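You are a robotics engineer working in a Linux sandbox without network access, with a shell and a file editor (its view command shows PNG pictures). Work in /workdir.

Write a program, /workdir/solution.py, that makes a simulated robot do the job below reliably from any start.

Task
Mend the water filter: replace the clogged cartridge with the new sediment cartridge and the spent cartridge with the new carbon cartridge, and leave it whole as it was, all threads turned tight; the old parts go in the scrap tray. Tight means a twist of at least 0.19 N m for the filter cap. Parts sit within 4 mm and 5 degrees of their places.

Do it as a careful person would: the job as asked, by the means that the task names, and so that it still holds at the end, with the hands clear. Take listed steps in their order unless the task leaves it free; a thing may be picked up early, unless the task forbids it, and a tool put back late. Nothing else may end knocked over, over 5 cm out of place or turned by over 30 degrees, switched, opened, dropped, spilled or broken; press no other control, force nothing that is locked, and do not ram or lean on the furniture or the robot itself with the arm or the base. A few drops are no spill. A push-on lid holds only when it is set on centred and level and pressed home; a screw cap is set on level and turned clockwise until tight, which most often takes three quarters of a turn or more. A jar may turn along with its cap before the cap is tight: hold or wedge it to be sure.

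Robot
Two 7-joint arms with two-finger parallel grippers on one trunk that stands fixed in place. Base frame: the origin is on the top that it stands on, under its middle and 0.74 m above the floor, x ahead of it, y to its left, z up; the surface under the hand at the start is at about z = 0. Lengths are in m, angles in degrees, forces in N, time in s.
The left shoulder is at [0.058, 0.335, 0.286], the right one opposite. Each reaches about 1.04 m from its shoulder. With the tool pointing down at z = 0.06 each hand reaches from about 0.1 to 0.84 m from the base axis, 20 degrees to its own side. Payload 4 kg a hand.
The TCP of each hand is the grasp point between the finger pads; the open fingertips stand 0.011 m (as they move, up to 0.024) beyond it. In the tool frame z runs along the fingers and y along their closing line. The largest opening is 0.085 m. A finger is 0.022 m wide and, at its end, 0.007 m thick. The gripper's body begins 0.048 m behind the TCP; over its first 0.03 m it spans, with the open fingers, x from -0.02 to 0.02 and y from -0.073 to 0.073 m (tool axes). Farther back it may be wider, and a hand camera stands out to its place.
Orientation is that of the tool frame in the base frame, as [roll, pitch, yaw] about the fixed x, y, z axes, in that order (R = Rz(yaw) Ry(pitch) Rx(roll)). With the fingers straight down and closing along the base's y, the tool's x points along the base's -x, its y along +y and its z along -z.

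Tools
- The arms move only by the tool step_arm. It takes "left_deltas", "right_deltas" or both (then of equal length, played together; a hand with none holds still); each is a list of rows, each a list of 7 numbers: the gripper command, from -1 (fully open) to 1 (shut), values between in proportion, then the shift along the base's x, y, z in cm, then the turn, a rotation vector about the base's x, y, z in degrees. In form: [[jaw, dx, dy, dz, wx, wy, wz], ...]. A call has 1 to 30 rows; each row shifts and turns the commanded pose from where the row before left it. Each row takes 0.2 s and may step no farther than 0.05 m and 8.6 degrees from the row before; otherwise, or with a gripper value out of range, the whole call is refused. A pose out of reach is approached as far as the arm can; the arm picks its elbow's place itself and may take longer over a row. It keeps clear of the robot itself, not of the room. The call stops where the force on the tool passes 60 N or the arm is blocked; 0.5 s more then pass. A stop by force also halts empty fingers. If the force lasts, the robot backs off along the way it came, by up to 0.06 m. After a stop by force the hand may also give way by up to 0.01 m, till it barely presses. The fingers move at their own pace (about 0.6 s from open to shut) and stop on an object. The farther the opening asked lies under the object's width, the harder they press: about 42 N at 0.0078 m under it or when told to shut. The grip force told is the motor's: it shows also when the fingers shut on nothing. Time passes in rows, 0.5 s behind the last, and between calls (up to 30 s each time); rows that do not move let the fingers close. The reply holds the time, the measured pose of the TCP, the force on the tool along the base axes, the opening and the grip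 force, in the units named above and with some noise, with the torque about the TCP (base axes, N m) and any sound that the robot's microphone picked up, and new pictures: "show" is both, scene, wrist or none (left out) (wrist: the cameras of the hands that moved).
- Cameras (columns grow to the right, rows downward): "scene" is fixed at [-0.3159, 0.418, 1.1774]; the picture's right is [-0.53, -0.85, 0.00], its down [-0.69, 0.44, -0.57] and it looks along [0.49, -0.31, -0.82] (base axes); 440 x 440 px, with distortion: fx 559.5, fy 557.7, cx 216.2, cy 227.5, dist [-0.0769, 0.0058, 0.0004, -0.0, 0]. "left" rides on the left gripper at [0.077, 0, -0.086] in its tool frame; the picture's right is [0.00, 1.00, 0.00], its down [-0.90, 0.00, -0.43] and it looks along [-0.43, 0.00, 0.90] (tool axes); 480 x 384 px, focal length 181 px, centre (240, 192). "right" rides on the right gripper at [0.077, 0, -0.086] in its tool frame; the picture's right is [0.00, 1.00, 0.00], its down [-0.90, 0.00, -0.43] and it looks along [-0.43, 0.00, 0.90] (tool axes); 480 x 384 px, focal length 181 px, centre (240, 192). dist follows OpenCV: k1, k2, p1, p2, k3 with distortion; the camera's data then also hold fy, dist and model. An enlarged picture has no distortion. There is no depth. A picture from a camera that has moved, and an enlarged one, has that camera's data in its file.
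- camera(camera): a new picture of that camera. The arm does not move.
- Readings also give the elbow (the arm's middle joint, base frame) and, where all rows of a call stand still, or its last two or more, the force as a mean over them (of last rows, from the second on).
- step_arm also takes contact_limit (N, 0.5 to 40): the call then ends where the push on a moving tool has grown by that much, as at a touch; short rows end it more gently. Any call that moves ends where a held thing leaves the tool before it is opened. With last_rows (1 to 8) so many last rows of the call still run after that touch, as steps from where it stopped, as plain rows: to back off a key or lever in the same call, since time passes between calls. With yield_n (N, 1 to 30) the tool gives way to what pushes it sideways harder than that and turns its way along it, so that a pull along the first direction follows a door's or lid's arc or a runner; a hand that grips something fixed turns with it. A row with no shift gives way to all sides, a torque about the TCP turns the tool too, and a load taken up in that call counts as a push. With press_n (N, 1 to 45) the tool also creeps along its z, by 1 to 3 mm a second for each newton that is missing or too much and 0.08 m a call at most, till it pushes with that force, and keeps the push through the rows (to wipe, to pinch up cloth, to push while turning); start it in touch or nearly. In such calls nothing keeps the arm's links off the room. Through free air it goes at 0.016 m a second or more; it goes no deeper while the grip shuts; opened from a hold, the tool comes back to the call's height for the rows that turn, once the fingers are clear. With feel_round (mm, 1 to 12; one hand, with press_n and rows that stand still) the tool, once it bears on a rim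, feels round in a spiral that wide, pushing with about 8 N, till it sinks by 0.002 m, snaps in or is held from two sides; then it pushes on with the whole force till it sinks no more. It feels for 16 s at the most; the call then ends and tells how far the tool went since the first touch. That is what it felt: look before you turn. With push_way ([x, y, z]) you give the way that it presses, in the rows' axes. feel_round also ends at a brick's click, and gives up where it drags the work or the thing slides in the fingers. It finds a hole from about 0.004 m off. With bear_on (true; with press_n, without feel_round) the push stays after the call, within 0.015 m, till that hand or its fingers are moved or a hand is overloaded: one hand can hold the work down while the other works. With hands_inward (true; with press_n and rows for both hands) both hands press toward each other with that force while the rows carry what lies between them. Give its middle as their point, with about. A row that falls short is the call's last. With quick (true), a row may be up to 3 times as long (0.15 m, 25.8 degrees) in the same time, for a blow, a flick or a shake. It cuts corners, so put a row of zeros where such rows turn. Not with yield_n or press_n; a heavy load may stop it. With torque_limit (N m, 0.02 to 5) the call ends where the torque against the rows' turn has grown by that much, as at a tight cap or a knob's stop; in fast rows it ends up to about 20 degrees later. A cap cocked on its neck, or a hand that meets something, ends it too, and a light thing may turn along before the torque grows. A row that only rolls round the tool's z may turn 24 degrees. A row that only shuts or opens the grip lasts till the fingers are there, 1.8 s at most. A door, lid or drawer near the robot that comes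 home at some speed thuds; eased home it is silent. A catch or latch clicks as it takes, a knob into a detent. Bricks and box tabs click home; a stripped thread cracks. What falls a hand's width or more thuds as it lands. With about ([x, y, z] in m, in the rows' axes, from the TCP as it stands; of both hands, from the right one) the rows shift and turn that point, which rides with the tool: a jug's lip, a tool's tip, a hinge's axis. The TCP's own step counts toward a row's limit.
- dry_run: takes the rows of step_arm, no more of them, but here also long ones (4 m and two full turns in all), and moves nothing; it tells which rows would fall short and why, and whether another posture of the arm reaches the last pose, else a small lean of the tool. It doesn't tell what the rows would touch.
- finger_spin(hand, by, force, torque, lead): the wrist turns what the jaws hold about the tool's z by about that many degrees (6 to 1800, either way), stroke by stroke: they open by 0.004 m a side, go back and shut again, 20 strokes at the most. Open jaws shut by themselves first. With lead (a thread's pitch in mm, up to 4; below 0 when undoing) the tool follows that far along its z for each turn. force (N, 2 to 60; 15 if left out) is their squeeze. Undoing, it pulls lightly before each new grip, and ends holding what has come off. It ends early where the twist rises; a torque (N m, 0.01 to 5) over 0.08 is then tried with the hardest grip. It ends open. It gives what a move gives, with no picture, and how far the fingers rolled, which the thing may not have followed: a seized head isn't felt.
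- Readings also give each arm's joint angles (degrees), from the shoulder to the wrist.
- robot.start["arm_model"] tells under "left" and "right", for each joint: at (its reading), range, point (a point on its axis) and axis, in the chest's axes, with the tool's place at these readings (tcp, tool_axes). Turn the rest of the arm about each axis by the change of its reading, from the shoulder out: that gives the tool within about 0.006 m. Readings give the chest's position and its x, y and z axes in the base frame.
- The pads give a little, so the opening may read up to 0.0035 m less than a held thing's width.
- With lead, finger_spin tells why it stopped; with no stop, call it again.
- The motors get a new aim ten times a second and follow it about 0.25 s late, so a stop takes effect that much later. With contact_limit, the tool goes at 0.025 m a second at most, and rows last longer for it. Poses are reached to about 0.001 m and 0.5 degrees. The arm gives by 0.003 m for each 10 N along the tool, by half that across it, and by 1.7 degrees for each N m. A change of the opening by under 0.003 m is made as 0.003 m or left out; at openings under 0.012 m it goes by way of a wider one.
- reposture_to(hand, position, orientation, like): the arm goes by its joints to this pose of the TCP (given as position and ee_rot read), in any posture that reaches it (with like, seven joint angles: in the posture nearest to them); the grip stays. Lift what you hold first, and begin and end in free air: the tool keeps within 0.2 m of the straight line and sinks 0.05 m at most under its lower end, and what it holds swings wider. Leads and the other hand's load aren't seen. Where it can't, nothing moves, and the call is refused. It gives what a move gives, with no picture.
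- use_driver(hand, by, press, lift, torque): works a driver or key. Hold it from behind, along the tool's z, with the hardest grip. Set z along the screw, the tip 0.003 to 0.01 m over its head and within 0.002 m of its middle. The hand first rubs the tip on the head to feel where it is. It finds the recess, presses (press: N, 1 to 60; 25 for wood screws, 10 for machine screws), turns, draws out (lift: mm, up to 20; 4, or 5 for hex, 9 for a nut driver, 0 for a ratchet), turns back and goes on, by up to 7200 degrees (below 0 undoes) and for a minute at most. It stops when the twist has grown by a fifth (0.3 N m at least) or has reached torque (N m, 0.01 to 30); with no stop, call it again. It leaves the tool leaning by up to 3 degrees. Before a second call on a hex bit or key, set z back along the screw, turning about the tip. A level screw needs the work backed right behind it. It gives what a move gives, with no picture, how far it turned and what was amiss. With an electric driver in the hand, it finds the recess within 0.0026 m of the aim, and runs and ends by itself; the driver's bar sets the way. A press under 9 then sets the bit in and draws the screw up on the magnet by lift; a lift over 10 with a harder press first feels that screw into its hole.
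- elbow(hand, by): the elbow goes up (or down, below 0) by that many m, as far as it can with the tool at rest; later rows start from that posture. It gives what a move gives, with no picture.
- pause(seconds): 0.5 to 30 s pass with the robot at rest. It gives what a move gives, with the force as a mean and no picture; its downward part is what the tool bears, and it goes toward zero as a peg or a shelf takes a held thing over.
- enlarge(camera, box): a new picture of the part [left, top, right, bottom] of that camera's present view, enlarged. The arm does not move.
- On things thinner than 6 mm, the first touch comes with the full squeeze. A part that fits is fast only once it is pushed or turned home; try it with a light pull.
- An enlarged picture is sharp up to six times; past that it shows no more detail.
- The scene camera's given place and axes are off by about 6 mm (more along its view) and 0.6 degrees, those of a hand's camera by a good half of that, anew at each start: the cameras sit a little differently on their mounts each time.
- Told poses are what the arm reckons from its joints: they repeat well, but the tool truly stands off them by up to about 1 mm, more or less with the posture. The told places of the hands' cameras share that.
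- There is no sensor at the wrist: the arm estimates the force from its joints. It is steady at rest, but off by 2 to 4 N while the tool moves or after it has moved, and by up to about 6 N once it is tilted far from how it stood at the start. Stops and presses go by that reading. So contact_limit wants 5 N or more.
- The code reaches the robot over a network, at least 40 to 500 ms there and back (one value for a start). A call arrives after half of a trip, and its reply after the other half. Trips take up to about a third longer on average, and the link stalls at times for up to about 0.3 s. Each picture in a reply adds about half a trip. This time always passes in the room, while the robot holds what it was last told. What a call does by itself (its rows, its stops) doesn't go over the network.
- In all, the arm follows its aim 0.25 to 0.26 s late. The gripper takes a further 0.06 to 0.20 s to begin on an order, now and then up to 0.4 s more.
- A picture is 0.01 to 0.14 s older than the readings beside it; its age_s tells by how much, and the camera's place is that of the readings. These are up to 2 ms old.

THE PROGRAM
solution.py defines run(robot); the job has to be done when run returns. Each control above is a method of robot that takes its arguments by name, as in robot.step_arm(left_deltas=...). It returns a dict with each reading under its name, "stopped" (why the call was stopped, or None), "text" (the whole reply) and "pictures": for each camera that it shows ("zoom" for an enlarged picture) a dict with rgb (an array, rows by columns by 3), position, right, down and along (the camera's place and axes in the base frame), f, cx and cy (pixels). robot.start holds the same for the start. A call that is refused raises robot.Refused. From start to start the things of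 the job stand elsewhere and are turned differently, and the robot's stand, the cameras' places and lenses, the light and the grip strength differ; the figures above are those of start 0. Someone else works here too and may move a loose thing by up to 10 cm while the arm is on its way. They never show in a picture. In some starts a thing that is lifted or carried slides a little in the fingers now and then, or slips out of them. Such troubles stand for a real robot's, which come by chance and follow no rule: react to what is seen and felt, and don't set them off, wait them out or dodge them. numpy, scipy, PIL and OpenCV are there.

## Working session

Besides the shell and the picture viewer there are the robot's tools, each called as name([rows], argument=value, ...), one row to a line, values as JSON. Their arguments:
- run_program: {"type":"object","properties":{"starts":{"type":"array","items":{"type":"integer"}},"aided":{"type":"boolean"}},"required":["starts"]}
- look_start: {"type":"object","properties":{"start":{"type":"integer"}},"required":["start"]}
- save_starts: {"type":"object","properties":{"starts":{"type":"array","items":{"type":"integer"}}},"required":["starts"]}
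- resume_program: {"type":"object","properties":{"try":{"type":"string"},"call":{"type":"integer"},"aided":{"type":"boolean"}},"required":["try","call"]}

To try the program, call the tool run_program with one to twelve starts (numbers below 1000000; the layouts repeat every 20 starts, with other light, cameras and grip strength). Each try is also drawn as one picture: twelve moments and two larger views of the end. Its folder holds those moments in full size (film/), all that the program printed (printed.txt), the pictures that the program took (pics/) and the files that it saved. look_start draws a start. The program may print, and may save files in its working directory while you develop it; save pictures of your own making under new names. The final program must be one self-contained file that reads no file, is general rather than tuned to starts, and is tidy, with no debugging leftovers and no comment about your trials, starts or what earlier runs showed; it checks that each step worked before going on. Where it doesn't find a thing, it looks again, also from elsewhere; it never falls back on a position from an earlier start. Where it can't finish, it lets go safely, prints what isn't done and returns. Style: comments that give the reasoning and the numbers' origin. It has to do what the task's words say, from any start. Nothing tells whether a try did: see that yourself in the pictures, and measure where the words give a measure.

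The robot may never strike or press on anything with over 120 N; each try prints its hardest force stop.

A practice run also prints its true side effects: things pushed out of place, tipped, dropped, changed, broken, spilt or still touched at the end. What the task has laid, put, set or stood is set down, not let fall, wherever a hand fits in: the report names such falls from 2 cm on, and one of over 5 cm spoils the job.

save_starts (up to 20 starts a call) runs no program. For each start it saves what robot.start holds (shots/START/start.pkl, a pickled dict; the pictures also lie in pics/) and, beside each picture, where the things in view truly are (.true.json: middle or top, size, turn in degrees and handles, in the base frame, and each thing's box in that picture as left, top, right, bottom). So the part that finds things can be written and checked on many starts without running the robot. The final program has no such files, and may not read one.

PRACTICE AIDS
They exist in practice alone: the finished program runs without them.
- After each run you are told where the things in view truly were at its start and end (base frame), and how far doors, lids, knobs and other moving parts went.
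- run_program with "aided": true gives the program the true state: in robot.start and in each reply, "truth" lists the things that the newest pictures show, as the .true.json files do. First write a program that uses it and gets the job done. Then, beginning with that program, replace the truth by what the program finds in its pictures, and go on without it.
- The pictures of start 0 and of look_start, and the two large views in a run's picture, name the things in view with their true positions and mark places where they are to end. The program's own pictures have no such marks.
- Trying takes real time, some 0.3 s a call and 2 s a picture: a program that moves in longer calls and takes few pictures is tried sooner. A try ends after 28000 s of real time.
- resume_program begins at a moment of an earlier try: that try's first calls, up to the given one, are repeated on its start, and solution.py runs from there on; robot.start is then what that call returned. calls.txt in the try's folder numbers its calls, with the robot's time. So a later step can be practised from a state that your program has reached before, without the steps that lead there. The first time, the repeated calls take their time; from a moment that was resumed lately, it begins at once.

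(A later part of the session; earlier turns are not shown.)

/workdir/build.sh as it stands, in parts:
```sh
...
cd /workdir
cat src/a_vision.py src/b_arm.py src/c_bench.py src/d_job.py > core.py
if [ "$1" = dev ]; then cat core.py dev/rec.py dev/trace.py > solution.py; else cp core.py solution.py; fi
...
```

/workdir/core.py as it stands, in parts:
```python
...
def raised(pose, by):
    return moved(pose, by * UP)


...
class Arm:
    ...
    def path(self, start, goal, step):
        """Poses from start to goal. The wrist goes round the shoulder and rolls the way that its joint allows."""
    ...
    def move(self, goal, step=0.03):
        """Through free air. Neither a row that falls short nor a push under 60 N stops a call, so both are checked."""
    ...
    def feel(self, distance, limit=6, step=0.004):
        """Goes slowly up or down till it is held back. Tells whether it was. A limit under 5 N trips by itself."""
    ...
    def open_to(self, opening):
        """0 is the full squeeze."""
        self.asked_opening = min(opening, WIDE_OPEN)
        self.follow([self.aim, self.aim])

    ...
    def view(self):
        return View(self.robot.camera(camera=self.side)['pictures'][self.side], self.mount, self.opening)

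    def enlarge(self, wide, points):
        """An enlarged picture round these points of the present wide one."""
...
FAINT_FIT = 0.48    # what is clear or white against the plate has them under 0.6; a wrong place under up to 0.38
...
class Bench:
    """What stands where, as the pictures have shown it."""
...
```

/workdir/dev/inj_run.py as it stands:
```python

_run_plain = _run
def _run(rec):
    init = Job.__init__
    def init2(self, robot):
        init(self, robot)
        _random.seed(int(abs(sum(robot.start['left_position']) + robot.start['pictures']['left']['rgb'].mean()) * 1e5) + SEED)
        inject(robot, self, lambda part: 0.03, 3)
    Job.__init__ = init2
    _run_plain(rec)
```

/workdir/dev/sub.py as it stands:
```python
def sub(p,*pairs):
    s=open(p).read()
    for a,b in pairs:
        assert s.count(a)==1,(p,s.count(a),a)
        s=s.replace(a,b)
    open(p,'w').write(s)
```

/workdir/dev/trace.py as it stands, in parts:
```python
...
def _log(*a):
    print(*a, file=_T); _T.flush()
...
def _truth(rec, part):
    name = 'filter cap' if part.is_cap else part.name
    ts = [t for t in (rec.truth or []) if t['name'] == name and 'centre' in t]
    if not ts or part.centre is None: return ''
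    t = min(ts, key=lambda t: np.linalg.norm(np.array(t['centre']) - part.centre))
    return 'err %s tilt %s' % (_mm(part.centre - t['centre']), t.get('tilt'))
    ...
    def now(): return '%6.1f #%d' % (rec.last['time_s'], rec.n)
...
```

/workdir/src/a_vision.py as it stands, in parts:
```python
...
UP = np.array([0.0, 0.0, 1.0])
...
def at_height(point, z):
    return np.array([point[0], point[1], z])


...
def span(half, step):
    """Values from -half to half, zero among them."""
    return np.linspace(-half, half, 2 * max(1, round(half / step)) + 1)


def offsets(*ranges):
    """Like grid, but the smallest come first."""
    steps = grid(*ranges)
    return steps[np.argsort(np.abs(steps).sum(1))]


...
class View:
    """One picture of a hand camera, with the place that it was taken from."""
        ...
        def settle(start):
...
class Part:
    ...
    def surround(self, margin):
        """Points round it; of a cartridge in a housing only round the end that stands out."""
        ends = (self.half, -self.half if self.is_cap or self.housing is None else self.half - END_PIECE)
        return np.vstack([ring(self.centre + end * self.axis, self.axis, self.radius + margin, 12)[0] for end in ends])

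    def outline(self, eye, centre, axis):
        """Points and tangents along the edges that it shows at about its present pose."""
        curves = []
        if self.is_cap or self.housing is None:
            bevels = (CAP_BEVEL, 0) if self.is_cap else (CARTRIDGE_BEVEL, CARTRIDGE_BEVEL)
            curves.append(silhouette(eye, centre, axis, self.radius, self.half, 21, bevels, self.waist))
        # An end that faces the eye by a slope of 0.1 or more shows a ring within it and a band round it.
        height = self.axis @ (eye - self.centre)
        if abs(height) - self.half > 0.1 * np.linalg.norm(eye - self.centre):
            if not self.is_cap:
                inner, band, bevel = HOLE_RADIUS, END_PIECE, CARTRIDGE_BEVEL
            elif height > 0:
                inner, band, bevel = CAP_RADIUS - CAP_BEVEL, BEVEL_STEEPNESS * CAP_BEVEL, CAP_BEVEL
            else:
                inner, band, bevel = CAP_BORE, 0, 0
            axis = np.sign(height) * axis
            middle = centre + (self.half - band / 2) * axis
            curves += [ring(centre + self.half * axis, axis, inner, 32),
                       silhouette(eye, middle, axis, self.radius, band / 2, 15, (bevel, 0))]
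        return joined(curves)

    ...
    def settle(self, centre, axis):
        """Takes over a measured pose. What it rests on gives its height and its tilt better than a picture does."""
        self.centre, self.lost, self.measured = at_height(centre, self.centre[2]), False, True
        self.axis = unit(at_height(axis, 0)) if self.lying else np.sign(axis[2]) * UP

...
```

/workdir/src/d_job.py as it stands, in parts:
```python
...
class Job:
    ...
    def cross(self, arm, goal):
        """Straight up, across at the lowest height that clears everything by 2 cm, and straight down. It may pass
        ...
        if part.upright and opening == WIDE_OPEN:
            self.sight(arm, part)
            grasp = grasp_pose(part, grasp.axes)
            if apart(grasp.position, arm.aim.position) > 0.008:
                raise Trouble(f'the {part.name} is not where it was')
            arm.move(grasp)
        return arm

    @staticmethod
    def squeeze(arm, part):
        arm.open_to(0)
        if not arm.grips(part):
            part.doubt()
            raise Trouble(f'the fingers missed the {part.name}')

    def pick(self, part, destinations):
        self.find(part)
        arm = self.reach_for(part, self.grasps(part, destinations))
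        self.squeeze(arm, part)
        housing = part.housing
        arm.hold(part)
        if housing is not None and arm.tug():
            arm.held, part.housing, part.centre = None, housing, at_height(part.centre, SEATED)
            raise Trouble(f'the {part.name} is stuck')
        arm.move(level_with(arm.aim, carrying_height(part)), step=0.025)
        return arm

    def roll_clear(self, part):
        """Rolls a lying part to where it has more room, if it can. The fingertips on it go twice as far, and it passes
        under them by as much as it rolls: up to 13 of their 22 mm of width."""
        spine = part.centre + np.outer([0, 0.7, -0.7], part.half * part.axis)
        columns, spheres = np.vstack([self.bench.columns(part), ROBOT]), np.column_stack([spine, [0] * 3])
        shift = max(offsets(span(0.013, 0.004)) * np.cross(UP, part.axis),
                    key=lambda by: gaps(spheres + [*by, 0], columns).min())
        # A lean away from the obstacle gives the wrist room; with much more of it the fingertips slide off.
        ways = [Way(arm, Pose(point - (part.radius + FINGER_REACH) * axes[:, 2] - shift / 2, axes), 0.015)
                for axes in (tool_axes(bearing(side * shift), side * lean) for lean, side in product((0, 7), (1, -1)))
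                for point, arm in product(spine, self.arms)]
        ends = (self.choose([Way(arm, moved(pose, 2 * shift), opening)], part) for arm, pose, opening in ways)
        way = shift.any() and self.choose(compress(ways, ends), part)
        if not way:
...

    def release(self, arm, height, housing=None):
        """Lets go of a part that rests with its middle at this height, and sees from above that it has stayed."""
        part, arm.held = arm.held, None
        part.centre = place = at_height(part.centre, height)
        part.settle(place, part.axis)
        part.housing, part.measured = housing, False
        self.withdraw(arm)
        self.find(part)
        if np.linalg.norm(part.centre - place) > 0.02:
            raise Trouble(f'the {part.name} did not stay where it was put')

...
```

```bash
cd /workdir && sed -n 76,148p solution.py && sed -n 500,640p solution.py
```

```text
def apart(a, b):
    """Distance as seen from above."""
    return np.linalg.norm(np.asarray(a)[..., :2] - np.asarray(b)[..., :2], axis=-1)


def grid(*ranges):
    """All combinations of the values, one to a row."""
    return np.stack(np.meshgrid(*ranges, indexing='ij'), -1).reshape(-1, len(ranges)).astype(float)


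def span(half, step):
    """Values from -half to half, zero among them."""
    return np.linspace(-half, half, 2 * max(1, round(half / step)) + 1)


def offsets(*ranges):
    """Like grid, but the smallest come first."""
    steps = grid(*ranges)
    return steps[np.argsort(np.abs(steps).sum(1))]


def border(half, z):
    """Points round a level rectangle, about 2 cm apart."""
    return np.vstack([grid(span(half[0], 0.02), [-half[1], half[1]], [z]),
                      grid([-half[0], half[0]], span(half[1], 0.02), [z])])


def arc(centre, axis, first, radius, angles):
    """Points and tangents on circles; the angles are in radians from the direction `first`."""
    spoke = np.cos(angles) * first + np.sin(angles) * np.cross(axis, first)
    points = centre + radius * spoke
    return points, np.broadcast_to(np.cross(axis, spoke), points.shape)


def ring(centre, axis, radius, count):
    first = unit(np.cross(axis, [0.36, 0.48, 0.8]))      # any direction that is not a part's axis
    return arc(centre, axis, first, radius, np.linspace(0, 2 * np.pi, count, endpoint=False)[:, None])


def joined(curves):
    return tuple(np.concatenate(column, axis=-2) for column in zip(*curves))


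def silhouette(eye, centre, axis, radius, half, count, bevels=(0, 0), waist=0.0):
    """Points and tangents round the outline that cylinders show to the eye. The bevels are those of top and foot."""
    height = dot(eye - centre, axis)
    across = eye - centre - height * axis
    off_axis = np.linalg.norm(across, axis=-1, keepdims=True)
    end_on = off_axis < radius
    graze = np.where(end_on, np.pi / 2, np.arccos(radius / np.maximum(off_axis, radius)))
    share = np.linspace(-0.92, 0.92, count)[:, None]
    curves = []
    for end, bevel in zip((1, -1), bevels):
        # Where the end face shows, its far rim is the outline, otherwise its near rim.
        face_seen = end * height > half
        middle = centre + end * (half - BEVEL_STEEPNESS * bevel) * axis
        angles = np.where(face_seen, np.pi + share * (np.pi - graze), share * graze)
        points, tangents = arc(middle, axis, unit(across), radius, angles)
        spokes = (points - middle) / radius
        bevel_seen = dot(BEVEL_STEEPNESS * spokes + end * axis, eye - points) > 0
        curves.append((points + (bevel_seen != face_seen) * bevel * (BEVEL_STEEPNESS * end * axis - spokes), tangents))
    for side in (1, -1):
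        points = arc(centre + share[::2] * half * axis, axis, unit(across), radius - waist, side * graze)[0]
        curves.append((points, np.broadcast_to(axis, points.shape)))
    points, tangents = joined(curves)
    # Seen end-on, the whole outline is the rim of the nearer end.
    rim = np.sign(height) * (half - BEVEL_STEEPNESS * np.where(height > 0, *bevels))
    return points + end_on * (rim - dot(points - centre, axis)) * axis, tangents


def gaps(spheres, columns):
    """How far each sphere (x, y, z, radius) is from the nearest upright column (x, y, radius, foot, top)."""

Pose = namedtuple('Pose', 'position axes')


class Trouble(Exception):
    """A step has not gone as it should."""


def moved(pose, shift):
    return Pose(pose.position + shift, pose.axes)


def raised(pose, by):
    return moved(pose, by * UP)


def level_with(pose, height):
    return Pose(at_height(pose.position, height), pose.axes)


def tool_axes(yaw, lean=0):
    """Fingers down, with the camera toward `yaw`. A lean tips the wrist toward the camera's side."""
    return turn(yaw * UP) @ turn([0, lean, 0]) @ FINGERS_DOWN


def yaw_and_lean(axes):
    """Splits tool axes into a yaw and a rotation vector that is applied before it."""
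    lean = swing(-UP, axes[:, 2])
    yaw = bearing(turn(-lean) @ axes[:, 0])
    return yaw, turn(-yaw * UP) @ lean


def resting(axis):
    """The most upright way to put down a part whose top points this way in the tool's frame: its tilt, and the
    hand's lean for that."""
    slant = np.degrees(np.arctan2(axis[0], -axis[2]))
    ways = [(tilt, wrapped(tilt - slant)) for tilt in (0, 90, -90, 180)]
    return min(ways, key=lambda way: max(min(LEANS) - way[1], way[1] - max(LEANS), 5))      # 5 for a swing in the grip


def hand_spheres(pose, opening):
    """The hand as spheres (x, y, z, radius), with the room that the pads sweep on their way to a part. Over its last
    6 mm a finger is 7 mm thick, behind that 14."""
    half = opening / 2
    swept = np.linspace(half / 2, half, 3)
    pads = [(x, y + 0.0035, z, 0.006) for x, y, z in product((-0.006, 0.006), swept, (0.016, 0.002))]
    backs = [(x, half + 0.008, z, 0.006) for x, z in product((-0.006, 0.006), (0.010, -0.002))]
    body = [(0, half + 0.010, -0.018, 0.014), (0, 0.036 + half / 2.5, -0.048, 0.022), (0, 0.048, -0.072, 0.025),
            (0.083, 0.024, -0.098, 0.028)]
    spheres = np.array([(x, side * y, z, radius) for x, y, z, radius in pads + backs + body for side in (1, -1)]
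                       + [(0.045, 0, -0.115, 0.03), (0, 0, -0.09, 0.046)]
                       + [(0, 0, -z, 0.05) for z in np.arange(0.13, HAND + 0.02, 0.045)])
    return np.column_stack([pose.position + spheres[:, :3] @ pose.axes.T, spheres[:, 3]])


class Arm:
    """One arm with its hand and camera.

    The rows of a call are steps from the commanded pose, which is not told, so it is kept here as `aim`."""

    def __init__(self, robot, side):
        self.robot, self.side = robot, side
        self.sign = 1 if side == 'left' else -1
        self.shoulder = np.array([0.058, 0.335 * self.sign, 0.286])
        self.mount = np.zeros(6)                # how its camera is off the place that is told
        self.parked = False
        self.asked_opening = WIDE_OPEN
        self.held, self.grip = None, None       # the part in the hand, and its (centre, axis) in the tool's frame
        self.note(robot.start)
        self.aim = self.pose

    def note(self, reply):
        axes = Rotation.from_euler('xyz', reply[self.side + '_ee_rot'], degrees=True).as_matrix()
        self.pose = Pose(np.array(reply[self.side + '_position']), axes)
        self.opening = reply[self.side + '_opening']
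        self.force = np.linalg.norm(reply[self.side + '_wrist_force'])
        joints = reply[self.side + '_joint angles']
        self.wrist_roll = -self.sign * joints[6]
        # How far the first joint is from pointing at the wrist.
        self.winding = joints[0] + self.sign * self.heading(self.pose.position - HAND * axes[:, 2])
        if self.held:
            part = self.held
            part.centre, part.axis = self.pose.position + axes @ self.grip[0], axes @ self.grip[1]
            if not self.grips(part) or 'left the tool' in (reply['stopped'] or ''):
                self.held, self.aim, part.lost, part.measured = None, self.pose, True, False
                raise Trouble(f'the {part.name} slipped out of the fingers')

    def grips(self, part):
        """The pads give by up to 3.5 mm. With an opening wider than the part, they have caught something else too."""
        return -0.004 < self.opening - 2 * part.radius < 0.0015

    def hold(self, part):
        """Takes it that the part rides with the hand from its present place on. The jaws centre it between them."""
        self.held, part.housing = part, None
        self.grip = (part.centre - self.pose.position) @ self.pose.axes * [1, 0, 1], part.axis_in(self.pose.axes)

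    def spheres(self, pose, opening):
        """The room that the hand and its load take at a pose. The load needs 1 cm less round it than the hand."""
        spheres = hand_spheres(pose, opening)
        if not self.held:
            return spheres
        (centre, axis), radius = self.grip, self.held.radius
        spine = centre + np.outer(np.linspace(-1, 1, 7) * (self.held.half - 0.5 * radius), axis)
        return np.vstack([spheres, np.column_stack([pose.position + spine @ pose.axes.T, [radius - 0.01] * 7])])

    def placing(self, centre, yaw):
        """The pose at this yaw in which the held part can rest with its middle at `centre`."""
        axes = tool_axes(yaw, resting(self.grip[1])[1])
        return Pose(centre - axes @ self.grip[0], axes)

    # What it can reach

    @property
    def needs_unwinding(self):
        """An elbow that swings out winds it by up to 90. With more, the upper arm has tipped over backward."""
        return abs(self.winding) > 100 and not self.held

    def heading(self, point):
        """The yaw at which the wrist's last joint is in the middle of its range over this point."""
        return bearing(point - self.shoulder)

    def posture(self, pose):
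        """With the elbow up: how far the wrist is from the shoulder, how far it is bent and how far it is rolled."""
        reach = pose.position - HAND * pose.axes[:, 2] - self.shoulder
        distance, way = np.linalg.norm(reach), unit(reach)
        along = (UPPER_ARM ** 2 - FOREARM ** 2 + distance ** 2) / (2 * distance)
        elbow = along * way + np.sqrt(max(UPPER_ARM ** 2 - along ** 2, 0)) * unit(UP - way[2] * way)
        forearm = unit(reach - elbow) @ pose.axes
        return distance, np.degrees(np.arccos(forearm[2])), bearing(forearm)

    def reaches(self, pose, most_roll=145):
        """The joints allow 0.243 to 0.735 m, a bend of 117 and a roll of 175. The rest is margin, also because the
        arm sets its elbow as it likes. A wrist right over the shoulder would swing the whole arm round, and one
        more than 0.2 m over the middle would meet the other arm. The first joint ends at 175 too, and only an
        empty arm can be unwound."""
        distance, bend, roll = self.posture(pose)
        wrist = pose.position - HAND * pose.axes[:, 2]
        return (0.26 < distance < 0.705 and 15 < bend < 110 and abs(roll) < most_roll
                and apart(wrist, self.shoulder) > 0.15 and self.sign * wrist[1] > -0.2
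                and (not self.held or abs(self.winding - self.sign * self.heading(wrist)) < 170))
```

```bash
cd /workdir && cat dev/rec.py dev/trace.py | head -120; grep -n -E "^(LEANS|TURNS|WIDE_OPEN|FINGER_REACH|STROKE|TIGHT)" -A1 solution.py; grep -n "def grasp_pose" -A22 solution.py; grep -n "def just_clear" -A6 solution.py; cat dev/build_inj.sh; sed -n 1,60p dev/inject.py
```

```text
import pickle as _pk, cv2 as _cv
class Rec:
    """development only: logs every picture with truth and readings"""
    def __init__(s,robot):
        s.r=robot; s.start=robot.start; s.Refused=robot.Refused; s.tag='start'; s.n=0; s.last=robot.start
        s.f=open('log.pkl','wb'); s.put(robot.start,'start')
    def put(s,r,name):
        if 'left_position' in r: s.last=r
        for k,p in r.get('pictures',{}).items():
            q=dict(p); q['rgb']=None; 
            q['png']=_cv.imencode('.webp',p['rgb'][...,::-1],[_cv.IMWRITE_WEBP_QUALITY,101])[1]
            _pk.dump(dict(n=s.n,tag=s.tag,cam=k if k!='zoom' else s.cam,zoom=k=='zoom',pic=q,truth=r.get('truth'),read={a:b for a,b in s.last.items() if a not in('pictures','text','truth','arm_model')}),s.f)
        s.f.flush()
    def __getattr__(s,name):
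        def f(**kw):
            s.cam=kw.get('camera'); r=getattr(s.r,name)(**kw); s.n+=1; s.put(r,name); return r
        return f

# ---- development only
import time as _time, traceback as _tb
np.set_printoptions(precision=4, suppress=True, linewidth=200)
_run = run
_T = open('trace.txt', 'w') if __name__ != 'offline' else None
def _log(*a):
    print(*a, file=_T); _T.flush()
def _mm(v): return np.round(np.asarray(v) * 1000, 1).tolist()
def _truth(rec, part):
    name = 'filter cap' if part.is_cap else part.name
    ts = [t for t in (rec.truth or []) if t['name'] == name and 'centre' in t]
    if not ts or part.centre is None: return ''
    t = min(ts, key=lambda t: np.linalg.norm(np.array(t['centre']) - part.centre))
    return 'err %s tilt %s' % (_mm(part.centre - t['centre']), t.get('tilt'))
def run(robot):
    rec = Rec(robot); rec.truth = robot.start.get('truth')
    def now(): return '%6.1f #%d' % (rec.last['time_s'], rec.n)
    put = rec.put
    def put2(r, name):
        put(r, name)
        if r.get('truth') and name == 'camera': rec.truth = r['truth']
        if name not in ('camera', 'enlarge'):
            ex = {k: r[k] for k in ('heard', 'fingers rolled') if k in r}
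            s = rec.side
            _log(now(), '    ', name, s[0], r[s + '_position'], r[s + '_ee_rot'], 'F', r[s + '_wrist_force'], 'Tz', r[s + '_ft_torque'][2], 'op', r[s + '_opening'], np.round(r[s + '_joint angles']).astype(int).tolist(), (r['stopped'] or '')[:150], ex or '')
            if 'heard' in r: print(now(), 'heard', r['heard'])
    rec.put = put2
    def wrap(cls, name, show=None):
        f = getattr(cls, name)
        if isinstance(cls.__dict__[name], staticmethod): f = (lambda h: lambda self, *a, **k: h(*a, **k))(f)
        def g(self, *a, **k):
            desc = ' '.join(getattr(x, 'name', None) or getattr(x, 'side', None) or '' for x in a)
            if cls is Job: _log(now(), name, desc); rec.tag = name + ' ' + desc
            r = f(self, *a, **k)
            if show: _log(now(), '  ->', name, desc, show(self, r, *a))
            return r
        setattr(cls, name, g)
    for n in 'make_room roll_clear unwind look_round examine hover reach_for pick carry release set_down seat unscrew screw_down back_off tell_apart'.split(): wrap(Job, n)
    wrap(Job, 'calibrate', lambda s, r, arm: arm.mount * [1000, 1000, 1000, 1, 1, 1])
    wrap(Job, 'sight', lambda s, r, arm, p: '%s z %.1f %s' % (_mm(p.centre), r * 1000, _truth(rec, p)))
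    wrap(Bench, 'examine', lambda s, r, p, *a: 'LOST' if p.lost else '%s %s %s' % (_mm(p.centre), p.axis, _truth(rec, p)))
    wrap(Job, 'check_grip', lambda s, r, arm, z: '%s %s %s' % (_mm(arm.grip[0]), arm.grip[1], _truth(rec, arm.held)))
    wrap(Job, 'sight_mouth', lambda s, r, arm, n, z: _mm(s.bench.housing(n)))
    wrap(Job, 'lower', lambda s, r, arm, c, *a: '%s %s' % (r, _mm(arm.held.centre[2] - c[2])))
    wrap(View, 'fit', lambda s, r, *a: 'q %.2f %s %s' % (r[0], _mm(r[1]), r[2]))
    upd = Bench.update
    def update(self, view, held=()):
        things = self.fixtures + self.parts
        def state(t): return (t.lost, None if getattr(t, 'pose', getattr(t, 'centre', None)) is None else tuple(getattr(t, 'pose', getattr(t, 'centre', None))))
        before = [state(t) for t in things]; t0 = _time.process_time(); upd(self, view, held)
        for t, b in zip(things, before):
            if state(t) != b and getattr(t, 'housing', None) is None:
                _log(now(), '  TRACK', t.name, np.array(b[1]) if b[1] else None, '->', np.array(state(t)[1]), (t.axis, _truth(rec, t)) if isinstance(t, Part) else '', 'cpu %.1f' % (_time.process_time() - t0))
    Bench.update = update
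    for n in ('follow', 'command'):
        def mk(f):
            def g(self, *a, **k):
                rec.side = self.side
                return f(self, *a, **k)
            return g
        setattr(Arm, n, mk(getattr(Arm, n)))
    att = Job.attempt
    def attempt(self, name, step, *a):
        _log(now(), '=====', name)
        def step2():
            try: step()
            except Trouble as t: _log(now(), '!!!!! TROUBLE', t); print(now(), end=' '); raise
        return att(self, name, step2, *a)
    Job.attempt = attempt
    try: _run(rec)
    except Exception: print(_tb.format_exc()[-1500:])
    print('end', now())
494:WIDE_OPEN = 0.085
495:FINGER_REACH = 0.0255       # how far under the TCP the shut fingers' corners come at any lean
496-UPPER_ARM, FOREARM, HAND = 0.4208, 0.3146, 0.3095       # from the arm model: shoulder, elbow, wrist, TCP
--
499:LEANS = (0, 15, -15, 30, -30, 40, -50)
500-
--
975:STROKE = 282            # twelve rows of 23.5 degrees, within the wrist's range
976:TIGHT = 0.4             # N m: twice the twist asked for, as the wrist's estimate of it is rough
977-LOOKOUT = 0.38          # a height over everything; a picture from there takes in 0.45 by 1.1 m
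--
980:TURNS = [0] + [side * angle for angle in range(20, 121, 20) for side in (1, -1)]    # of the wrist, the least first
981-
995:def grasp_pose(part, axes):
996-    """A standing cap is taken just over its middle, a cartridge by the end that stands out of a housing. What lies is
997-    taken square on, high enough for the fingers to clear the table, and by a leaning hand at the same places."""
998-    if not part.lying:
999-        return Pose(part.centre + (0.006 if part.is_cap else part.half - 0.002) * UP, axes)
1000-    across = np.cross(UP, part.axis)
1001-    axes = turn(swing(axes[:, 1], np.sign(across @ axes[:, 1]) * across)) @ axes
1002-    toward_wrist = -(part.axis @ axes[:, 2]) * part.axis    # about 0.7 long at the full lean
1003-    point = part.centre + (0.009 if part.is_cap else 0.068) * toward_wrist
1004-    return Pose(point + max(0, FINGER_REACH + 0.002 - part.radius) * UP, axes)
1005-
1006-
1007-def cramped(way, part):
1008-    """For a narrow place: like this grasp of a lying part, but anywhere along it and 6 mm higher, where the fingertips
1009-    still come 9 mm under its axis. They need next to no play, since it rolls aside from one that brushes it."""
1010-    shifts = offsets(span(part.half - 0.018, 0.022), span(0.003, 0.003)) @ [part.axis, np.cross(UP, part.axis)]
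1011-    middle = level_with(Pose(part.centre, way.pose.axes), way.pose.position[2] + 0.006)
1012-    return [Way(way.arm, moved(middle, shift), 2 * part.radius + 0.005) for shift in shifts]
1013-
1014-
1015-def tilt_left(part, axes):
1016-    """How far from upright the part has to be put down from this grasp."""
1017-    return abs(resting(part.axis_in(axes))[0])
990:def just_clear(part):
991-    """An opening that leaves 7 mm on each side of the part."""
992-    return 2 * part.radius + 0.014
993-
994-
995-def grasp_pose(part, axes):
996-    """A standing cap is taken just over its middle, a cartridge by the end that stands out of a housing. What lies is
#!/bin/bash
cd /workdir; ./build.sh dev; echo "SEED = $1" >> solution.py; cat dev/inject.py dev/inj_run.py >> solution.py; python -m py_compile solution.py

# ---- development only: makes held parts slip out
import random as _random
def inject(robot, job, chance, most=99):
    """chance(part) = probability per second of holding"""
    step = robot.step_arm; state = dict(n=0)
    def step_arm(**kw):
        for arm in job.arms:
            rows = kw.get(arm.side + '_deltas')
            if rows and arm.held and state['n'] < most and 'press_n' not in kw:
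                rows = [list(r) for r in rows]; z = arm.aim.position[2]
                for i in range(len(rows)):
                    if _random.random() < chance(arm.held) * 0.2:
                        rows += [[1, 0, 0, 0, 0, 0, 0]] * 0
                        for r in rows[i:]: r[0] = 1 - 2 * (2 * arm.held.radius + 0.005) / WIDE_OPEN
                        state['n'] += 1
                        print('INJECT', arm.held.name, np.round(arm.aim.position + np.sum([r[1:4] for r in rows[:i + 2]], 0) / 100, 2))
                        _log('INJECT', arm.held.name)
                        r = step(**{**kw, arm.side + '_deltas': rows})
                        if not r['stopped']: step(**{arm.side + '_deltas': [[rows[-1][0], 0, 0, 0, 0, 0, 0]] * 2})
                        r2 = step(**{arm.side + '_deltas': [[1, 0, 0, 0, 0, 0, 0]] * 2})
                        r2 = dict(r2); r2['stopped'] = r['stopped']
                        return r2
        return step(**kw)
    robot.step_arm = step_arm
    return state
```

```bash
cd /workdir && cp -r src dev/src_036 && python3 - <<'EOF'
import sys; sys.path.insert(0,'dev')
from sub import sub
sub('src/d_job.py',
('''    def release(self, arm, height, housing=None):
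        """Lets go of a part that rests with its middle at this height, and sees from above that it has stayed."""
        part, arm.held = arm.held, None
        part.centre = place = at_height(part.centre, height)
        part.settle(place, part.axis)
        part.housing, part.measured = housing, False
''','''    @staticmethod
    def come_free(arm, part):
        """A part may cling to a pad of the opened fingers, and would fall from a hand that just went away. So the hand
        lifts by a harmless 8 mm and looks; if the part has come along, it is put down again."""
        arm.open_to(arm.opening + 0.015)
        closing = arm.aim.axes[:, 1]
        # As it opens, a pad goes 7.5 mm aside and about 3 mm up.
        steps = offsets(span(0.009, 0.0015), np.arange(9) * 0.0015, span(0.003, 0.0015))
        centres = part.centre + steps @ [closing, UP, np.cross(UP, closing)]
        for _ in range(5):
            arm.move(raised(arm.aim, 0.008))
            zoom = arm.enlarge(arm.view(), part.surround(0.02))
            quality, centre, _ = zoom.fit(part.outline, centres, part.axis, (0.002,) * 3)
            if quality < FAINT_FIT or centre[2] < part.centre[2] + 0.006:
                return
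            arm.feel(-0.008)

    def release(self, arm, height, housing=None):
        """Lets go of a part that rests with its middle at this height, and sees from above that it has stayed."""
        part, arm.held = arm.held, None
        part.centre = place = at_height(part.centre, height)
        part.settle(place, part.axis)
        self.come_free(arm, part)
        part.housing, part.measured = housing, False
'''))
sub('src/a_vision.py',
('''        if abs(height) - self.half > 0.1 * np.linalg.norm(eye - self.centre):''',
 '''        if abs(height) - self.half > 0.1 * np.linalg.norm(eye - self.centre) or not curves:'''))
sub('dev/trace.py',
("    upd = Bench.update\n",
"""    cf = Job.come_free
    def come_free(self, arm, part):
        rec.tag = 'come_free ' + part.name
        fit0 = View.fit
        def fit(v, outline, centres, axes, *a):
            r = fit0(v, outline, centres, axes, *a)
            c = arm.aim.axes[:, 1]; d = r[1] - part.centre
            _log(now(), 'COMEFREE', part.name, 'z0 %.3f' % part.centre[2], 'q %.2f' % r[0], 'rise %.1f side %.1f fwd %.1f' % (1000 * d[2], 1000 * d @ c, 1000 * d @ np.cross(UP, c)), _truth(rec, part))
            if d[2] > 0.006: print(now(), 'CLINGS?', part.name, 'q %.2f rise %.1f' % (r[0], 1000 * d[2]))
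            _pk.dump(dict(picture=v.picture, mount=arm.mount, opening=arm.opening, name=part.name, centre=part.centre, axis=part.axis, axes=arm.aim.axes), _CF); _CF.flush()
            return r
        View.fit = fit
        try: cf(arm, part)
        finally: View.fit = fit0
    Job.come_free = come_free
    _CF = open('comefree.pkl', 'wb')
    upd = Bench.update
"""))
EOF
./build.sh dev; grep -n "def __init__" -A14 src/d_job.py | head -30
```

```text
1683 core.py
55:    def __init__(self, robot):
56-        self.robot = robot
57-        self.bench = Bench()
58-        self.arms = [Arm(robot, 'left'), Arm(robot, 'right')]
59-        self.homes = [0, 1]     # the housings of the clogged and of the spent cartridge
60-        self.searches = 0
61-        self.chosen, self.troubled = [], []     # the ways that were chosen, and those that ended in trouble
62-
63-    # Getting about
64-
65-    def cross(self, arm, goal):
66-        """Straight up, across at the lowest height that clears everything by 2 cm, and straight down. It may pass
67-        the mast and the wall about as closely as it does at its ends. Tells whether there was such a way."""
68-        columns = self.bench.columns(arm.held)
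69-        for height in np.arange(carrying_height(arm.held), 0.5, 0.03):
```

run_program(starts=[108,102,105,109,3,14,17,18], aided=true)

```text
start 108: the program ran to its end; ended at 630 s after 372 calls; force stops 0; side effects: none; picture: runs/044_start108/film.png
truly, at the start (base frame, m): sediment cartridge middle [0.235, 0.088, 0.063], turned 22.0 degrees; carbon cartridge middle [0.191, 0.275, 0.063], turned -90.0 degrees; filter cap middle [0.355, 0.058, 0.146], turned -90.0 degrees; filter cap middle [0.355, -0.058, 0.146], turned -90.0 degrees; clogged cartridge middle [0.355, 0.058, 0.101], turned -90.0 degrees; spent cartridge middle [0.355, -0.058, 0.101], turned -90.0 degrees; scrap tray top [0.345, -0.29, 0.004], turned -90.0 degrees; water filter middle [0.383, 0.009, 0.068], turned -90.0 degrees; leaflet middle [0.625, 0.13, 0.133], turned -100.0 degrees; scrap tray middle [0.345, -0.29, 0.018], turned -90.0 degrees
truly, at the end (base frame, m): sediment cartridge middle [0.355, 0.058, 0.101], turned 8.0 degrees; carbon cartridge middle [0.355, -0.056, 0.101], turned -113.0 degrees; filter cap middle [0.355, 0.059, 0.146], turned 172.0 degrees; filter cap middle [0.356, -0.057, 0.146], turned -178.0 degrees; clogged cartridge middle [0.389, -0.335, 0.067], turned -146.0 degrees; spent cartridge middle [0.389, -0.247, 0.067], turned -114.0 degrees
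The filter is mended.
end  630.2 #372

start 102: the program ran to its end; ended at 766 s after 368 calls; force stops 0; side effects: none; picture: runs/044_start102/film.png
truly, at the start (base frame, m): sediment cartridge middle [0.172, 0.135, 0.063], turned 153.0 degrees; carbon cartridge middle [0.34, 0.276, 0.063], turned 113.0 degrees; filter cap middle [0.305, 0.108, 0.146], turned -90.0 degrees; filter cap middle [0.305, -0.008, 0.146], turned -90.0 degrees; clogged cartridge middle [0.305, 0.108, 0.101], turned -90.0 degrees; spent cartridge middle [0.305, -0.008, 0.101], turned -90.0 degrees; scrap tray top [0.295, -0.24, 0.004], turned -90.0 degrees; leaflet middle [0.597, 0.149, 0.133], turned -90.0 degrees; water filter middle [0.333, 0.059, 0.068], turned -90.0 degrees; scrap tray middle [0.295, -0.24, 0.018], turned -90.0 degrees
truly, at the end (base frame, m): sediment cartridge middle [0.306, 0.108, 0.101], turned 172.0 degrees; carbon cartridge middle [0.307, -0.008, 0.101], turned 71.0 degrees; filter cap middle [0.305, 0.108, 0.146], turned 175.0 degrees; filter cap middle [0.306, -0.008, 0.146], turned -179.0 degrees; clogged cartridge middle [0.344, -0.288, 0.067], turned -141.0 degrees; spent cartridge middle [0.343, -0.198, 0.067], turned -118.0 degrees; scrap tray top [0.295, -0.24, 0.004], turned -90.0 degrees
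The filter is mended.
end  765.7 #368

start 105: the program ran to its end; ended at 707 s after 369 calls; force stops 0; side effects: none; picture: runs/044_start105/film.png
truly, at the start (base frame, m): sediment cartridge middle [0.393, 0.311, 0.063], turned 78.0 degrees; carbon cartridge middle [0.218, 0.269, 0.063], turned 137.0 degrees; filter cap middle [0.255, 0.058, 0.146], turned -90.0 degrees; filter cap middle [0.255, -0.058, 0.146], turned -90.0 degrees; clogged cartridge middle [0.255, 0.058, 0.101], turned -90.0 degrees; spent cartridge middle [0.255, -0.058, 0.101], turned -90.0 degrees; scrap tray top [0.245, -0.29, 0.004], turned -90.0 degrees; leaflet middle [0.534, -0.041, 0.133], turned -99.0 degrees; water filter middle [0.283, 0.009, 0.068], turned -90.0 degrees; scrap tray middle [0.245, -0.29, 0.018], turned -90.0 degrees
truly, at the end (base frame, m): sediment cartridge middle [0.255, 0.056, 0.101], turned 27.0 degrees; carbon cartridge middle [0.254, -0.058, 0.101], turned 96.0 degrees; filter cap middle [0.255, 0.058, 0.146], turned 165.0 degrees; filter cap middle [0.255, -0.058, 0.146], turned 176.0 degrees; clogged cartridge middle [0.293, -0.331, 0.067], turned -148.0 degrees; spent cartridge middle [0.29, -0.241, 0.067], turned -123.0 degrees; scrap tray top [0.245, -0.29, 0.004], turned -90.0 degrees
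The filter is mended.
end  706.6 #369

start 109: the program ran to its end; ended at 665 s after 377 calls; force stops 0; side effects: none; picture: runs/044_start109/film.png
truly, at the start (base frame, m): sediment cartridge middle [0.251, 0.253, 0.063], turned 156.0 degrees; carbon cartridge middle [0.118, 0.112, 0.063], turned -140.0 degrees; filter cap middle [0.305, 0.108, 0.146], turned -90.0 degrees; filter cap middle [0.305, -0.008, 0.146], turned -90.0 degrees; clogged cartridge middle [0.305, 0.108, 0.101], turned -90.0 degrees; spent cartridge middle [0.305, -0.008, 0.101], turned -90.0 degrees; scrap tray top [0.295, -0.24, 0.004], turned -90.0 degrees; leaflet middle [0.56, 0.031, 0.133], turned -82.0 degrees; water filter middle [0.333, 0.059, 0.068], turned -90.0 degrees; scrap tray middle [0.295, -0.24, 0.018], turned -90.0 degrees
truly, at the end (base frame, m): sediment cartridge middle [0.304, 0.108, 0.101], turned 137.0 degrees; carbon cartridge middle [0.303, -0.009, 0.101], turned -119.0 degrees; filter cap middle [0.304, 0.108, 0.146], turned 174.0 degrees; filter cap middle [0.304, -0.008, 0.146], turned -179.0 degrees; clogged cartridge middle [0.342, -0.279, 0.067], turned -136.0 degrees; spent cartridge middle [0.339, -0.197, 0.067], turned -117.0 degrees; scrap tray top [0.295, -0.24, 0.004], turned -90.0 degrees
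The filter is mended.
end  665.3 #377

start 3: the program ran to its end; ended at 634 s after 371 calls; force stops 0; side effects: none; picture: runs/044_start3/film.png
truly, at the start (base frame, m): sediment cartridge middle [0.195, 0.134, 0.063], turned -111.0 degrees; carbon cartridge middle [0.334, 0.245, 0.063], turned 86.0 degrees; filter cap middle [0.305, 0.108, 0.146], turned -90.0 degrees; filter cap middle [0.305, -0.008, 0.146], turned -90.0 degrees; clogged cartridge middle [0.305, 0.108, 0.101], turned -90.0 degrees; spent cartridge middle [0.305, -0.008, 0.101], turned -90.0 degrees; scrap tray top [0.295, -0.24, 0.004], turned -90.0 degrees; water filter middle [0.333, 0.059, 0.068], turned -90.0 degrees; leaflet middle [0.582, 0.057, 0.133], turned -98.0 degrees; scrap tray middle [0.295, -0.24, 0.018], turned -90.0 degrees
truly, at the end (base frame, m): sediment cartridge middle [0.305, 0.109, 0.101], turned -98.0 degrees; carbon cartridge middle [0.306, -0.007, 0.101], turned 48.0 degrees; filter cap middle [0.305, 0.108, 0.146], turned 178.0 degrees; filter cap middle [0.305, -0.008, 0.146], turned 178.0 degrees; clogged cartridge middle [0.34, -0.284, 0.067], turned -141.0 degrees; spent cartridge middle [0.34, -0.194, 0.067], turned -119.0 degrees
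The filter is mended.
end  634.3 #371

start 14: the program ran to its end; ended at 787 s after 374 calls; force stops 0; side effects: none; picture: runs/044_start14/film.png
truly, at the start (base frame, m): sediment cartridge middle [0.45, 0.128, 0.063], turned -104.0 degrees; carbon cartridge middle [0.062, 0.133, 0.063], turned 56.0 degrees; filter cap middle [0.305, 0.008, 0.146], turned -90.0 degrees; filter cap middle [0.305, -0.108, 0.146], turned -90.0 degrees; clogged cartridge middle [0.305, 0.008, 0.101], turned -90.0 degrees; spent cartridge middle [0.305, -0.108, 0.101], turned -90.0 degrees; scrap tray top [0.295, -0.34, 0.004], turned -90.0 degrees; water filter middle [0.333, -0.041, 0.068], turned -90.0 degrees; leaflet middle [0.586, -0.156, 0.133], turned -98.0 degrees; scrap tray middle [0.295, -0.34, 0.018], turned -90.0 degrees
truly, at the end (base frame, m): sediment cartridge middle [0.306, 0.007, 0.101], turned -99.0 degrees; carbon cartridge middle [0.305, -0.108, 0.101], turned 10.0 degrees; filter cap middle [0.306, 0.008, 0.146], turned -106.0 degrees; filter cap middle [0.305, -0.108, 0.146], turned 175.0 degrees; clogged cartridge middle [0.34, -0.381, 0.067], turned -154.0 degrees; spent cartridge middle [0.339, -0.293, 0.067], turned -124.0 degrees; scrap tray top [0.295, -0.34, 0.004], turned -90.0 degrees
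The filter is mended.
end  787.0 #374

start 17: the program ran to its end; ended at 678 s after 383 calls; force stops 0; side effects: none; picture: runs/044_start17/film.png
truly, at the start (base frame, m): sediment cartridge middle [0.183, 0.26, 0.063], turned 72.0 degrees; carbon cartridge middle [0.147, 0.102, 0.063], turned 160.0 degrees; filter cap middle [0.305, 0.108, 0.146], turned -90.0 degrees; filter cap middle [0.305, -0.008, 0.146], turned -90.0 degrees; clogged cartridge middle [0.305, 0.108, 0.101], turned -90.0 degrees; spent cartridge middle [0.305, -0.008, 0.101], turned -90.0 degrees; scrap tray top [0.295, -0.24, 0.004], turned -90.0 degrees; leaflet middle [0.612, 0.023, 0.133], turned -91.0 degrees; water filter middle [0.333, 0.059, 0.068], turned -90.0 degrees; scrap tray middle [0.295, -0.24, 0.018], turned -90.0 degrees
truly, at the end (base frame, m): sediment cartridge middle [0.304, 0.108, 0.101], turned 59.0 degrees; carbon cartridge middle [0.304, -0.009, 0.101], turned 175.0 degrees; filter cap middle [0.304, 0.108, 0.146], turned 177.0 degrees; filter cap middle [0.305, -0.008, 0.146], turned -178.0 degrees; clogged cartridge middle [0.345, -0.284, 0.067], turned -140.0 degrees; spent cartridge middle [0.341, -0.195, 0.067], turned -117.0 degrees; scrap tray top [0.295, -0.24, 0.004], turned -90.0 degrees
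The filter is mended.
end  678.4 #383

start 18: the program ran to its end; ended at 801 s after 383 calls; force stops 0; side effects: none; picture: runs/044_start18/film.png
truly, at the start (base frame, m): sediment cartridge middle [0.231, 0.421, 0.063], turned 142.0 degrees; carbon cartridge middle [0.28, 0.289, 0.063], turned 15.0 degrees; filter cap middle [0.255, 0.158, 0.146], turned -90.0 degrees; filter cap middle [0.255, 0.042, 0.146], turned -90.0 degrees; clogged cartridge middle [0.255, 0.158, 0.101], turned -90.0 degrees; spent cartridge middle [0.255, 0.042, 0.101], turned -90.0 degrees; scrap tray top [0.245, -0.19, 0.004], turned -90.0 degrees; leaflet middle [0.482, -0.003, 0.133], turned -90.0 degrees; water filter middle [0.283, 0.109, 0.068], turned -90.0 degrees; scrap tray middle [0.245, -0.19, 0.018], turned -90.0 degrees
truly, at the end (base frame, m): sediment cartridge middle [0.256, 0.158, 0.101], turned 74.0 degrees; carbon cartridge middle [0.255, 0.041, 0.101], turned -28.0 degrees; filter cap middle [0.255, 0.158, 0.146], turned 120.0 degrees; filter cap middle [0.255, 0.042, 0.146], turned 180.0 degrees; clogged cartridge middle [0.287, -0.143, 0.067], turned -113.0 degrees; spent cartridge middle [0.291, -0.238, 0.067], turned -128.0 degrees; scrap tray top [0.245, -0.19, 0.004], turned -90.0 degrees
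The filter is mended.
end  800.9 #383
```

```bash
cd /workdir; for d in runs/044_*; do echo $d; grep COMEFREE $d/trace.txt | cut -c1-150; done
```

```text
runs/044_start102
 160.5 #75 COMEFREE first cap z0 0.023 q 0.98 rise -0.3 side 0.5 fwd 1.2 err [-0.7, -0.5, 0.0] tilt 0
 253.2 #115 COMEFREE second cap z0 0.023 q 0.96 rise -0.3 side 0.5 fwd 0.7 err [0.1, -0.2, 0.0] tilt 0
 323.8 #156 COMEFREE clogged cartridge z0 0.067 q 0.80 rise -0.3 side -0.6 fwd -0.1 err [0.5, -0.1, -0.5] tilt 0
 363.8 #182 COMEFREE spent cartridge z0 0.066 q 0.87 rise -0.4 side -0.4 fwd 0.1 err [-0.2, -0.2, -0.5] tilt 0
 416.3 #213 COMEFREE sediment cartridge z0 0.101 q 0.58 rise 0.8 side -0.3 fwd 0.6 err [0.5, -1.1, -0.5] tilt 0
 459.1 #240 COMEFREE carbon cartridge z0 0.101 q 0.72 rise -0.4 side 0.1 fwd 0.0 err [0.4, -1.0, -0.5] tilt 0
 502.0 #267 COMEFREE first cap z0 0.155 q 0.91 rise -0.1 side 0.2 fwd 0.6 err [-0.3, -0.6, 0.0] tilt 0
 640.9 #324 COMEFREE second cap z0 0.155 q 0.89 rise 0.2 side 0.0 fwd 0.8 err [0.0, -0.4, 0.0] tilt 0
runs/044_start105
 155.0 #77 COMEFREE first cap z0 0.023 q 0.98 rise -0.2 side 0.3 fwd -0.4 err [0.4, -0.3, 0.0] tilt 0
 242.2 #118 COMEFREE second cap z0 0.023 q 0.99 rise -0.1 side 0.4 fwd -0.3 err [-0.1, 0.4, 0.0] tilt 0
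 303.2 #158 COMEFREE clogged cartridge z0 0.067 q 0.79 rise -0.1 side -0.4 fwd 1.8 err [-2.2, -0.3, -0.5] tilt 0
 339.5 #184 COMEFREE spent cartridge z0 0.067 q 0.90 rise 0.0 side -0.3 fwd -0.2 err [0.0, -0.3, -0.5] tilt 0
 386.5 #215 COMEFREE sediment cartridge z0 0.101 q 0.62 rise 0.5 side 0.3 fwd 0.8 err [-0.5, 0.3, -0.5] tilt 0
 426.0 #243 COMEFREE carbon cartridge z0 0.101 q 0.76 rise 0.2 side 0.8 fwd 0.3 err [0.5, 0.2, -0.5] tilt 0
 464.4 #271 COMEFREE first cap z0 0.155 q 0.92 rise 0.1 side -0.0 fwd -0.4 err [-0.6, -0.5, 0.0] tilt 0
 591.1 #326 COMEFREE second cap z0 0.155 q 0.92 rise 0.3 side 0.6 fwd -0.1 err [-0.2, -0.3, 0.0] tilt 0
runs/044_start108
 129.8 #73 COMEFREE first cap z0 0.023 q 0.95 rise -0.7 side -1.1 fwd -0.8 err [0.7, -0.6, 0.0] tilt 0
 209.4 #115 COMEFREE second cap z0 0.023 q 0.94 rise -0.6 side -0.3 fwd -1.1 err [-0.2, -0.3, 0.0] tilt 0
 266.1 #156 COMEFREE clogged cartridge z0 0.066 q 0.83 rise 0.4 side -1.0 fwd 1.5 err [-1.4, -0.7, -0.5] tilt 0
 297.5 #183 COMEFREE spent cartridge z0 0.067 q 0.93 rise 0.1 side 0.6 fwd 0.3 err [-0.4, 1.0, -0.5] tilt 0
 333.5 #213 COMEFREE sediment cartridge z0 0.101 q 0.63 rise 0.1 side 0.4 fwd 0.3 err [-0.9, 0.4, -0.5] tilt 0
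 375.7 #242 COMEFREE carbon cartridge z0 0.101 q 0.75 rise -0.6 side -0.1 fwd 0.0 err [0.8, 0.8, -0.5] tilt 0
 409.6 #271 COMEFREE first cap z0 0.155 q 0.89 rise 0.0 side -0.6 fwd -0.3 err [0.2, -0.0, 0.0] tilt 0
 523.3 #328 COMEFREE second cap z0 0.155 q 0.91 rise 0.0 side -0.5 fwd -0.0 err [-0.3, -0.3, 0.0] tilt 0
runs/044_start109
 150.0 #77 COMEFREE first cap z0 0.023 q 0.97 rise 0.1 side -0.2 fwd 0.7 err [-1.7, -0.1, 0.0] tilt 0
 238.3 #120 COMEFREE second cap z0 0.023 q 0.93 rise 0.2 side -0.0 fwd 0.5 err [-1.2, -0.3, 0.0] tilt 0
 295.2 #162 COMEFREE clogged cartridge z0 0.067 q 0.87 rise 0.1 side -0.1 fwd 2.1 err [-1.6, -0.9, -0.5] tilt 0
 327.1 #188 COMEFREE spent cartridge z0 0.067 q 0.95 rise -0.3 side -0.5 fwd -0.4 err [0.2, -0.1, -0.5] tilt 0
 366.4 #217 COMEFREE sediment cartridge z0 0.101 q 0.64 rise 2.1 side -1.1 fwd 3.3 err [-1.2, -0.3, -0.5] tilt 0
 401.2 #246 COMEFREE carbon cartridge z0 0.101 q 0.74 rise 0.2 side -0.1 fwd 0.7 err [-1.1, 0.5, -0.5] tilt 0
 435.1 #275 COMEFREE first cap z0 0.155 q 0.92 rise 0.3 side -0.4 fwd 0.5 err [-1.0, 0.1, 0.0] tilt 0
 553.9 #332 COMEFREE second cap z0 0.155 q 0.89 rise 0.2 side -0.4 fwd 0.2 err [-0.9, 0.3, 0.0] tilt 0
runs/044_start14
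 180.1 #79 COMEFREE first cap z0 0.023 q 0.93 rise -0.7 side 0.5 fwd 0.7 err [-0.3, 0.6, 0.0] tilt 0
 273.7 #120 COMEFREE second cap z0 0.023 q 0.90 rise -0.6 side -0.0 fwd 0.5 err [0.2, 0.6, 0.0] tilt 0
 340.8 #160 COMEFREE clogged cartridge z0 0.067 q 0.79 rise -0.0 side -0.7 fwd 1.5 err [-0.5, -0.2, -0.5] tilt 0
 380.9 #186 COMEFREE spent cartridge z0 0.066 q 0.86 rise -0.3 side 0.2 fwd -0.2 err [0.7, 0.7, -0.5] tilt 0
 426.0 #213 COMEFREE sediment cartridge z0 0.101 q 0.63 rise 0.1 side -0.0 fwd 0.3 err [-0.2, 1.1, -0.5] tilt 0
 472.0 #242 COMEFREE carbon cartridge z0 0.101 q 0.74 rise -0.3 side -0.5 fwd -0.1 err [0.9, 0.1, -0.5] tilt 0
 516.8 #271 COMEFREE first cap z0 0.155 q 0.88 rise -0.0 side -0.2 fwd 0.3 err [0.0, 0.3, 0.0] tilt 0
 662.4 #330 COMEFREE second cap z0 0.155 q 0.93 rise -0.2 side -0.5 fwd -0.3 err [0.6, -0.3, 0.0] tilt 0
runs/044_start17
 175.3 #85 COMEFREE first cap z0 0.023 q 1.00 rise 0.2 side 0.4 fwd -0.8 err [1.4, 1.8, 0.0] tilt 0
 255.8 #127 COMEFREE second cap z0 0.023 q 0.98 rise 0.4 side -0.1 fwd -0.9 err [1.1, 1.5, 0.0] tilt 0
 311.6 #168 COMEFREE clogged cartridge z0 0.067 q 0.89 rise -0.2 side -0.6 fwd 1.4 err [-1.4, -0.8, -0.5] tilt 0
 342.4 #194 COMEFREE spent cartridge z0 0.067 q 0.91 rise -0.1 side -0.1 fwd -0.4 err [1.0, -0.2, -0.5] tilt 0
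 383.8 #224 COMEFREE sediment cartridge z0 0.101 q 0.58 rise 2.7 side -0.4 fwd 3.7 err [0.5, -0.7, -0.5] tilt 0
 417.8 #253 COMEFREE carbon cartridge z0 0.101 q 0.71 rise -0.1 side 0.6 fwd -0.1 err [1.0, 0.3, -0.5] tilt 0
 452.1 #282 COMEFREE first cap z0 0.155 q 0.92 rise 0.2 side 0.2 fwd 0.0 err [0.4, 0.6, 0.0] tilt 0
 569.3 #339 COMEFREE second cap z0 0.155 q 0.92 rise 0.3 side 0.0 fwd 0.7 err [0.1, 1.1, 0.0] tilt 0
runs/044_start18
 180.0 #78 COMEFREE first cap z0 0.023 q 0.91 rise -0.5 side 0.0 fwd 0.9 err [-0.0, -0.4, 0.0] tilt 0
 282.5 #122 COMEFREE second cap z0 0.023 q 0.88 rise -0.9 side -0.1 fwd 0.9 err [-0.7, -0.5, 0.0] tilt 0
 338.6 #161 COMEFREE clogged cartridge z0 0.067 q 0.93 rise -0.0 side 0.3 fwd 1.5 err [0.1, 0.6, -0.5] tilt 0
 397.8 #193 COMEFREE spent cartridge z0 0.067 q 0.91 rise 0.1 side 0.4 fwd -0.5 err [0.1, 0.8, -0.5] tilt 0
 450.2 #224 COMEFREE sediment cartridge z0 0.101 q 0.69 rise 0.1 side -0.9 fwd 0.4 err [0.6, -1.1, -0.5] tilt 0
 493.1 #252 COMEFREE carbon cartridge z0 0.101 q 0.71 rise -0.3 side 0.4 fwd -0.0 err [0.8, 0.1, -0.5] tilt 0
 537.6 #280 COMEFREE first cap z0 0.155 q 0.91 rise 0.0 side -0.9 fwd -0.5 err [0.6, -1.0, 0.0] tilt 0
 676.6 #339 COMEFREE second cap z0 0.155 q 0.92 rise -0.2 side -0.2 fwd -0.0 err [0.6, -0.7, 0.0] tilt 0
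runs/044_start3
 135.3 #76 COMEFREE first cap z0 0.023 q 0.96 rise -0.3 side -0.0 fwd 0.6 err [-0.6, 0.7, 0.0] tilt 0
 212.9 #117 COMEFREE second cap z0 0.023 q 0.94 rise -0.3 side -0.2 fwd -0.1 err [-0.1, 0.4, 0.0] tilt 0
 269.2 #160 COMEFREE clogged cartridge z0 0.067 q 0.84 rise 0.3 side -0.2 fwd 0.6 err [-0.2, -0.0, -0.5] tilt 0
 301.0 #187 COMEFREE spent cartridge z0 0.067 q 0.87 rise 0.1 side -0.1 fwd 0.1 err [-0.9, 0.4, -0.5] tilt 0
 341.4 #217 COMEFREE sediment cartridge z0 0.101 q 0.62 rise -0.1 side 0.2 fwd -0.0 err [0.1, 1.0, -0.5] tilt 0
 374.1 #244 COMEFREE carbon cartridge z0 0.101 q 0.74 rise -0.2 side -0.4 fwd 0.8 err [0.1, 1.2, -0.5] tilt 0
 408.0 #272 COMEFREE first cap z0 0.155 q 0.90 rise -0.2 side -0.7 fwd -0.1 err [0.2, -0.2, 0.0] tilt 0
 526.5 #328 COMEFREE second cap z0 0.155 q 0.87 rise -0.4 side -0.5 fwd -0.4 err [0.3, -0.0, 0.0] tilt 0
```

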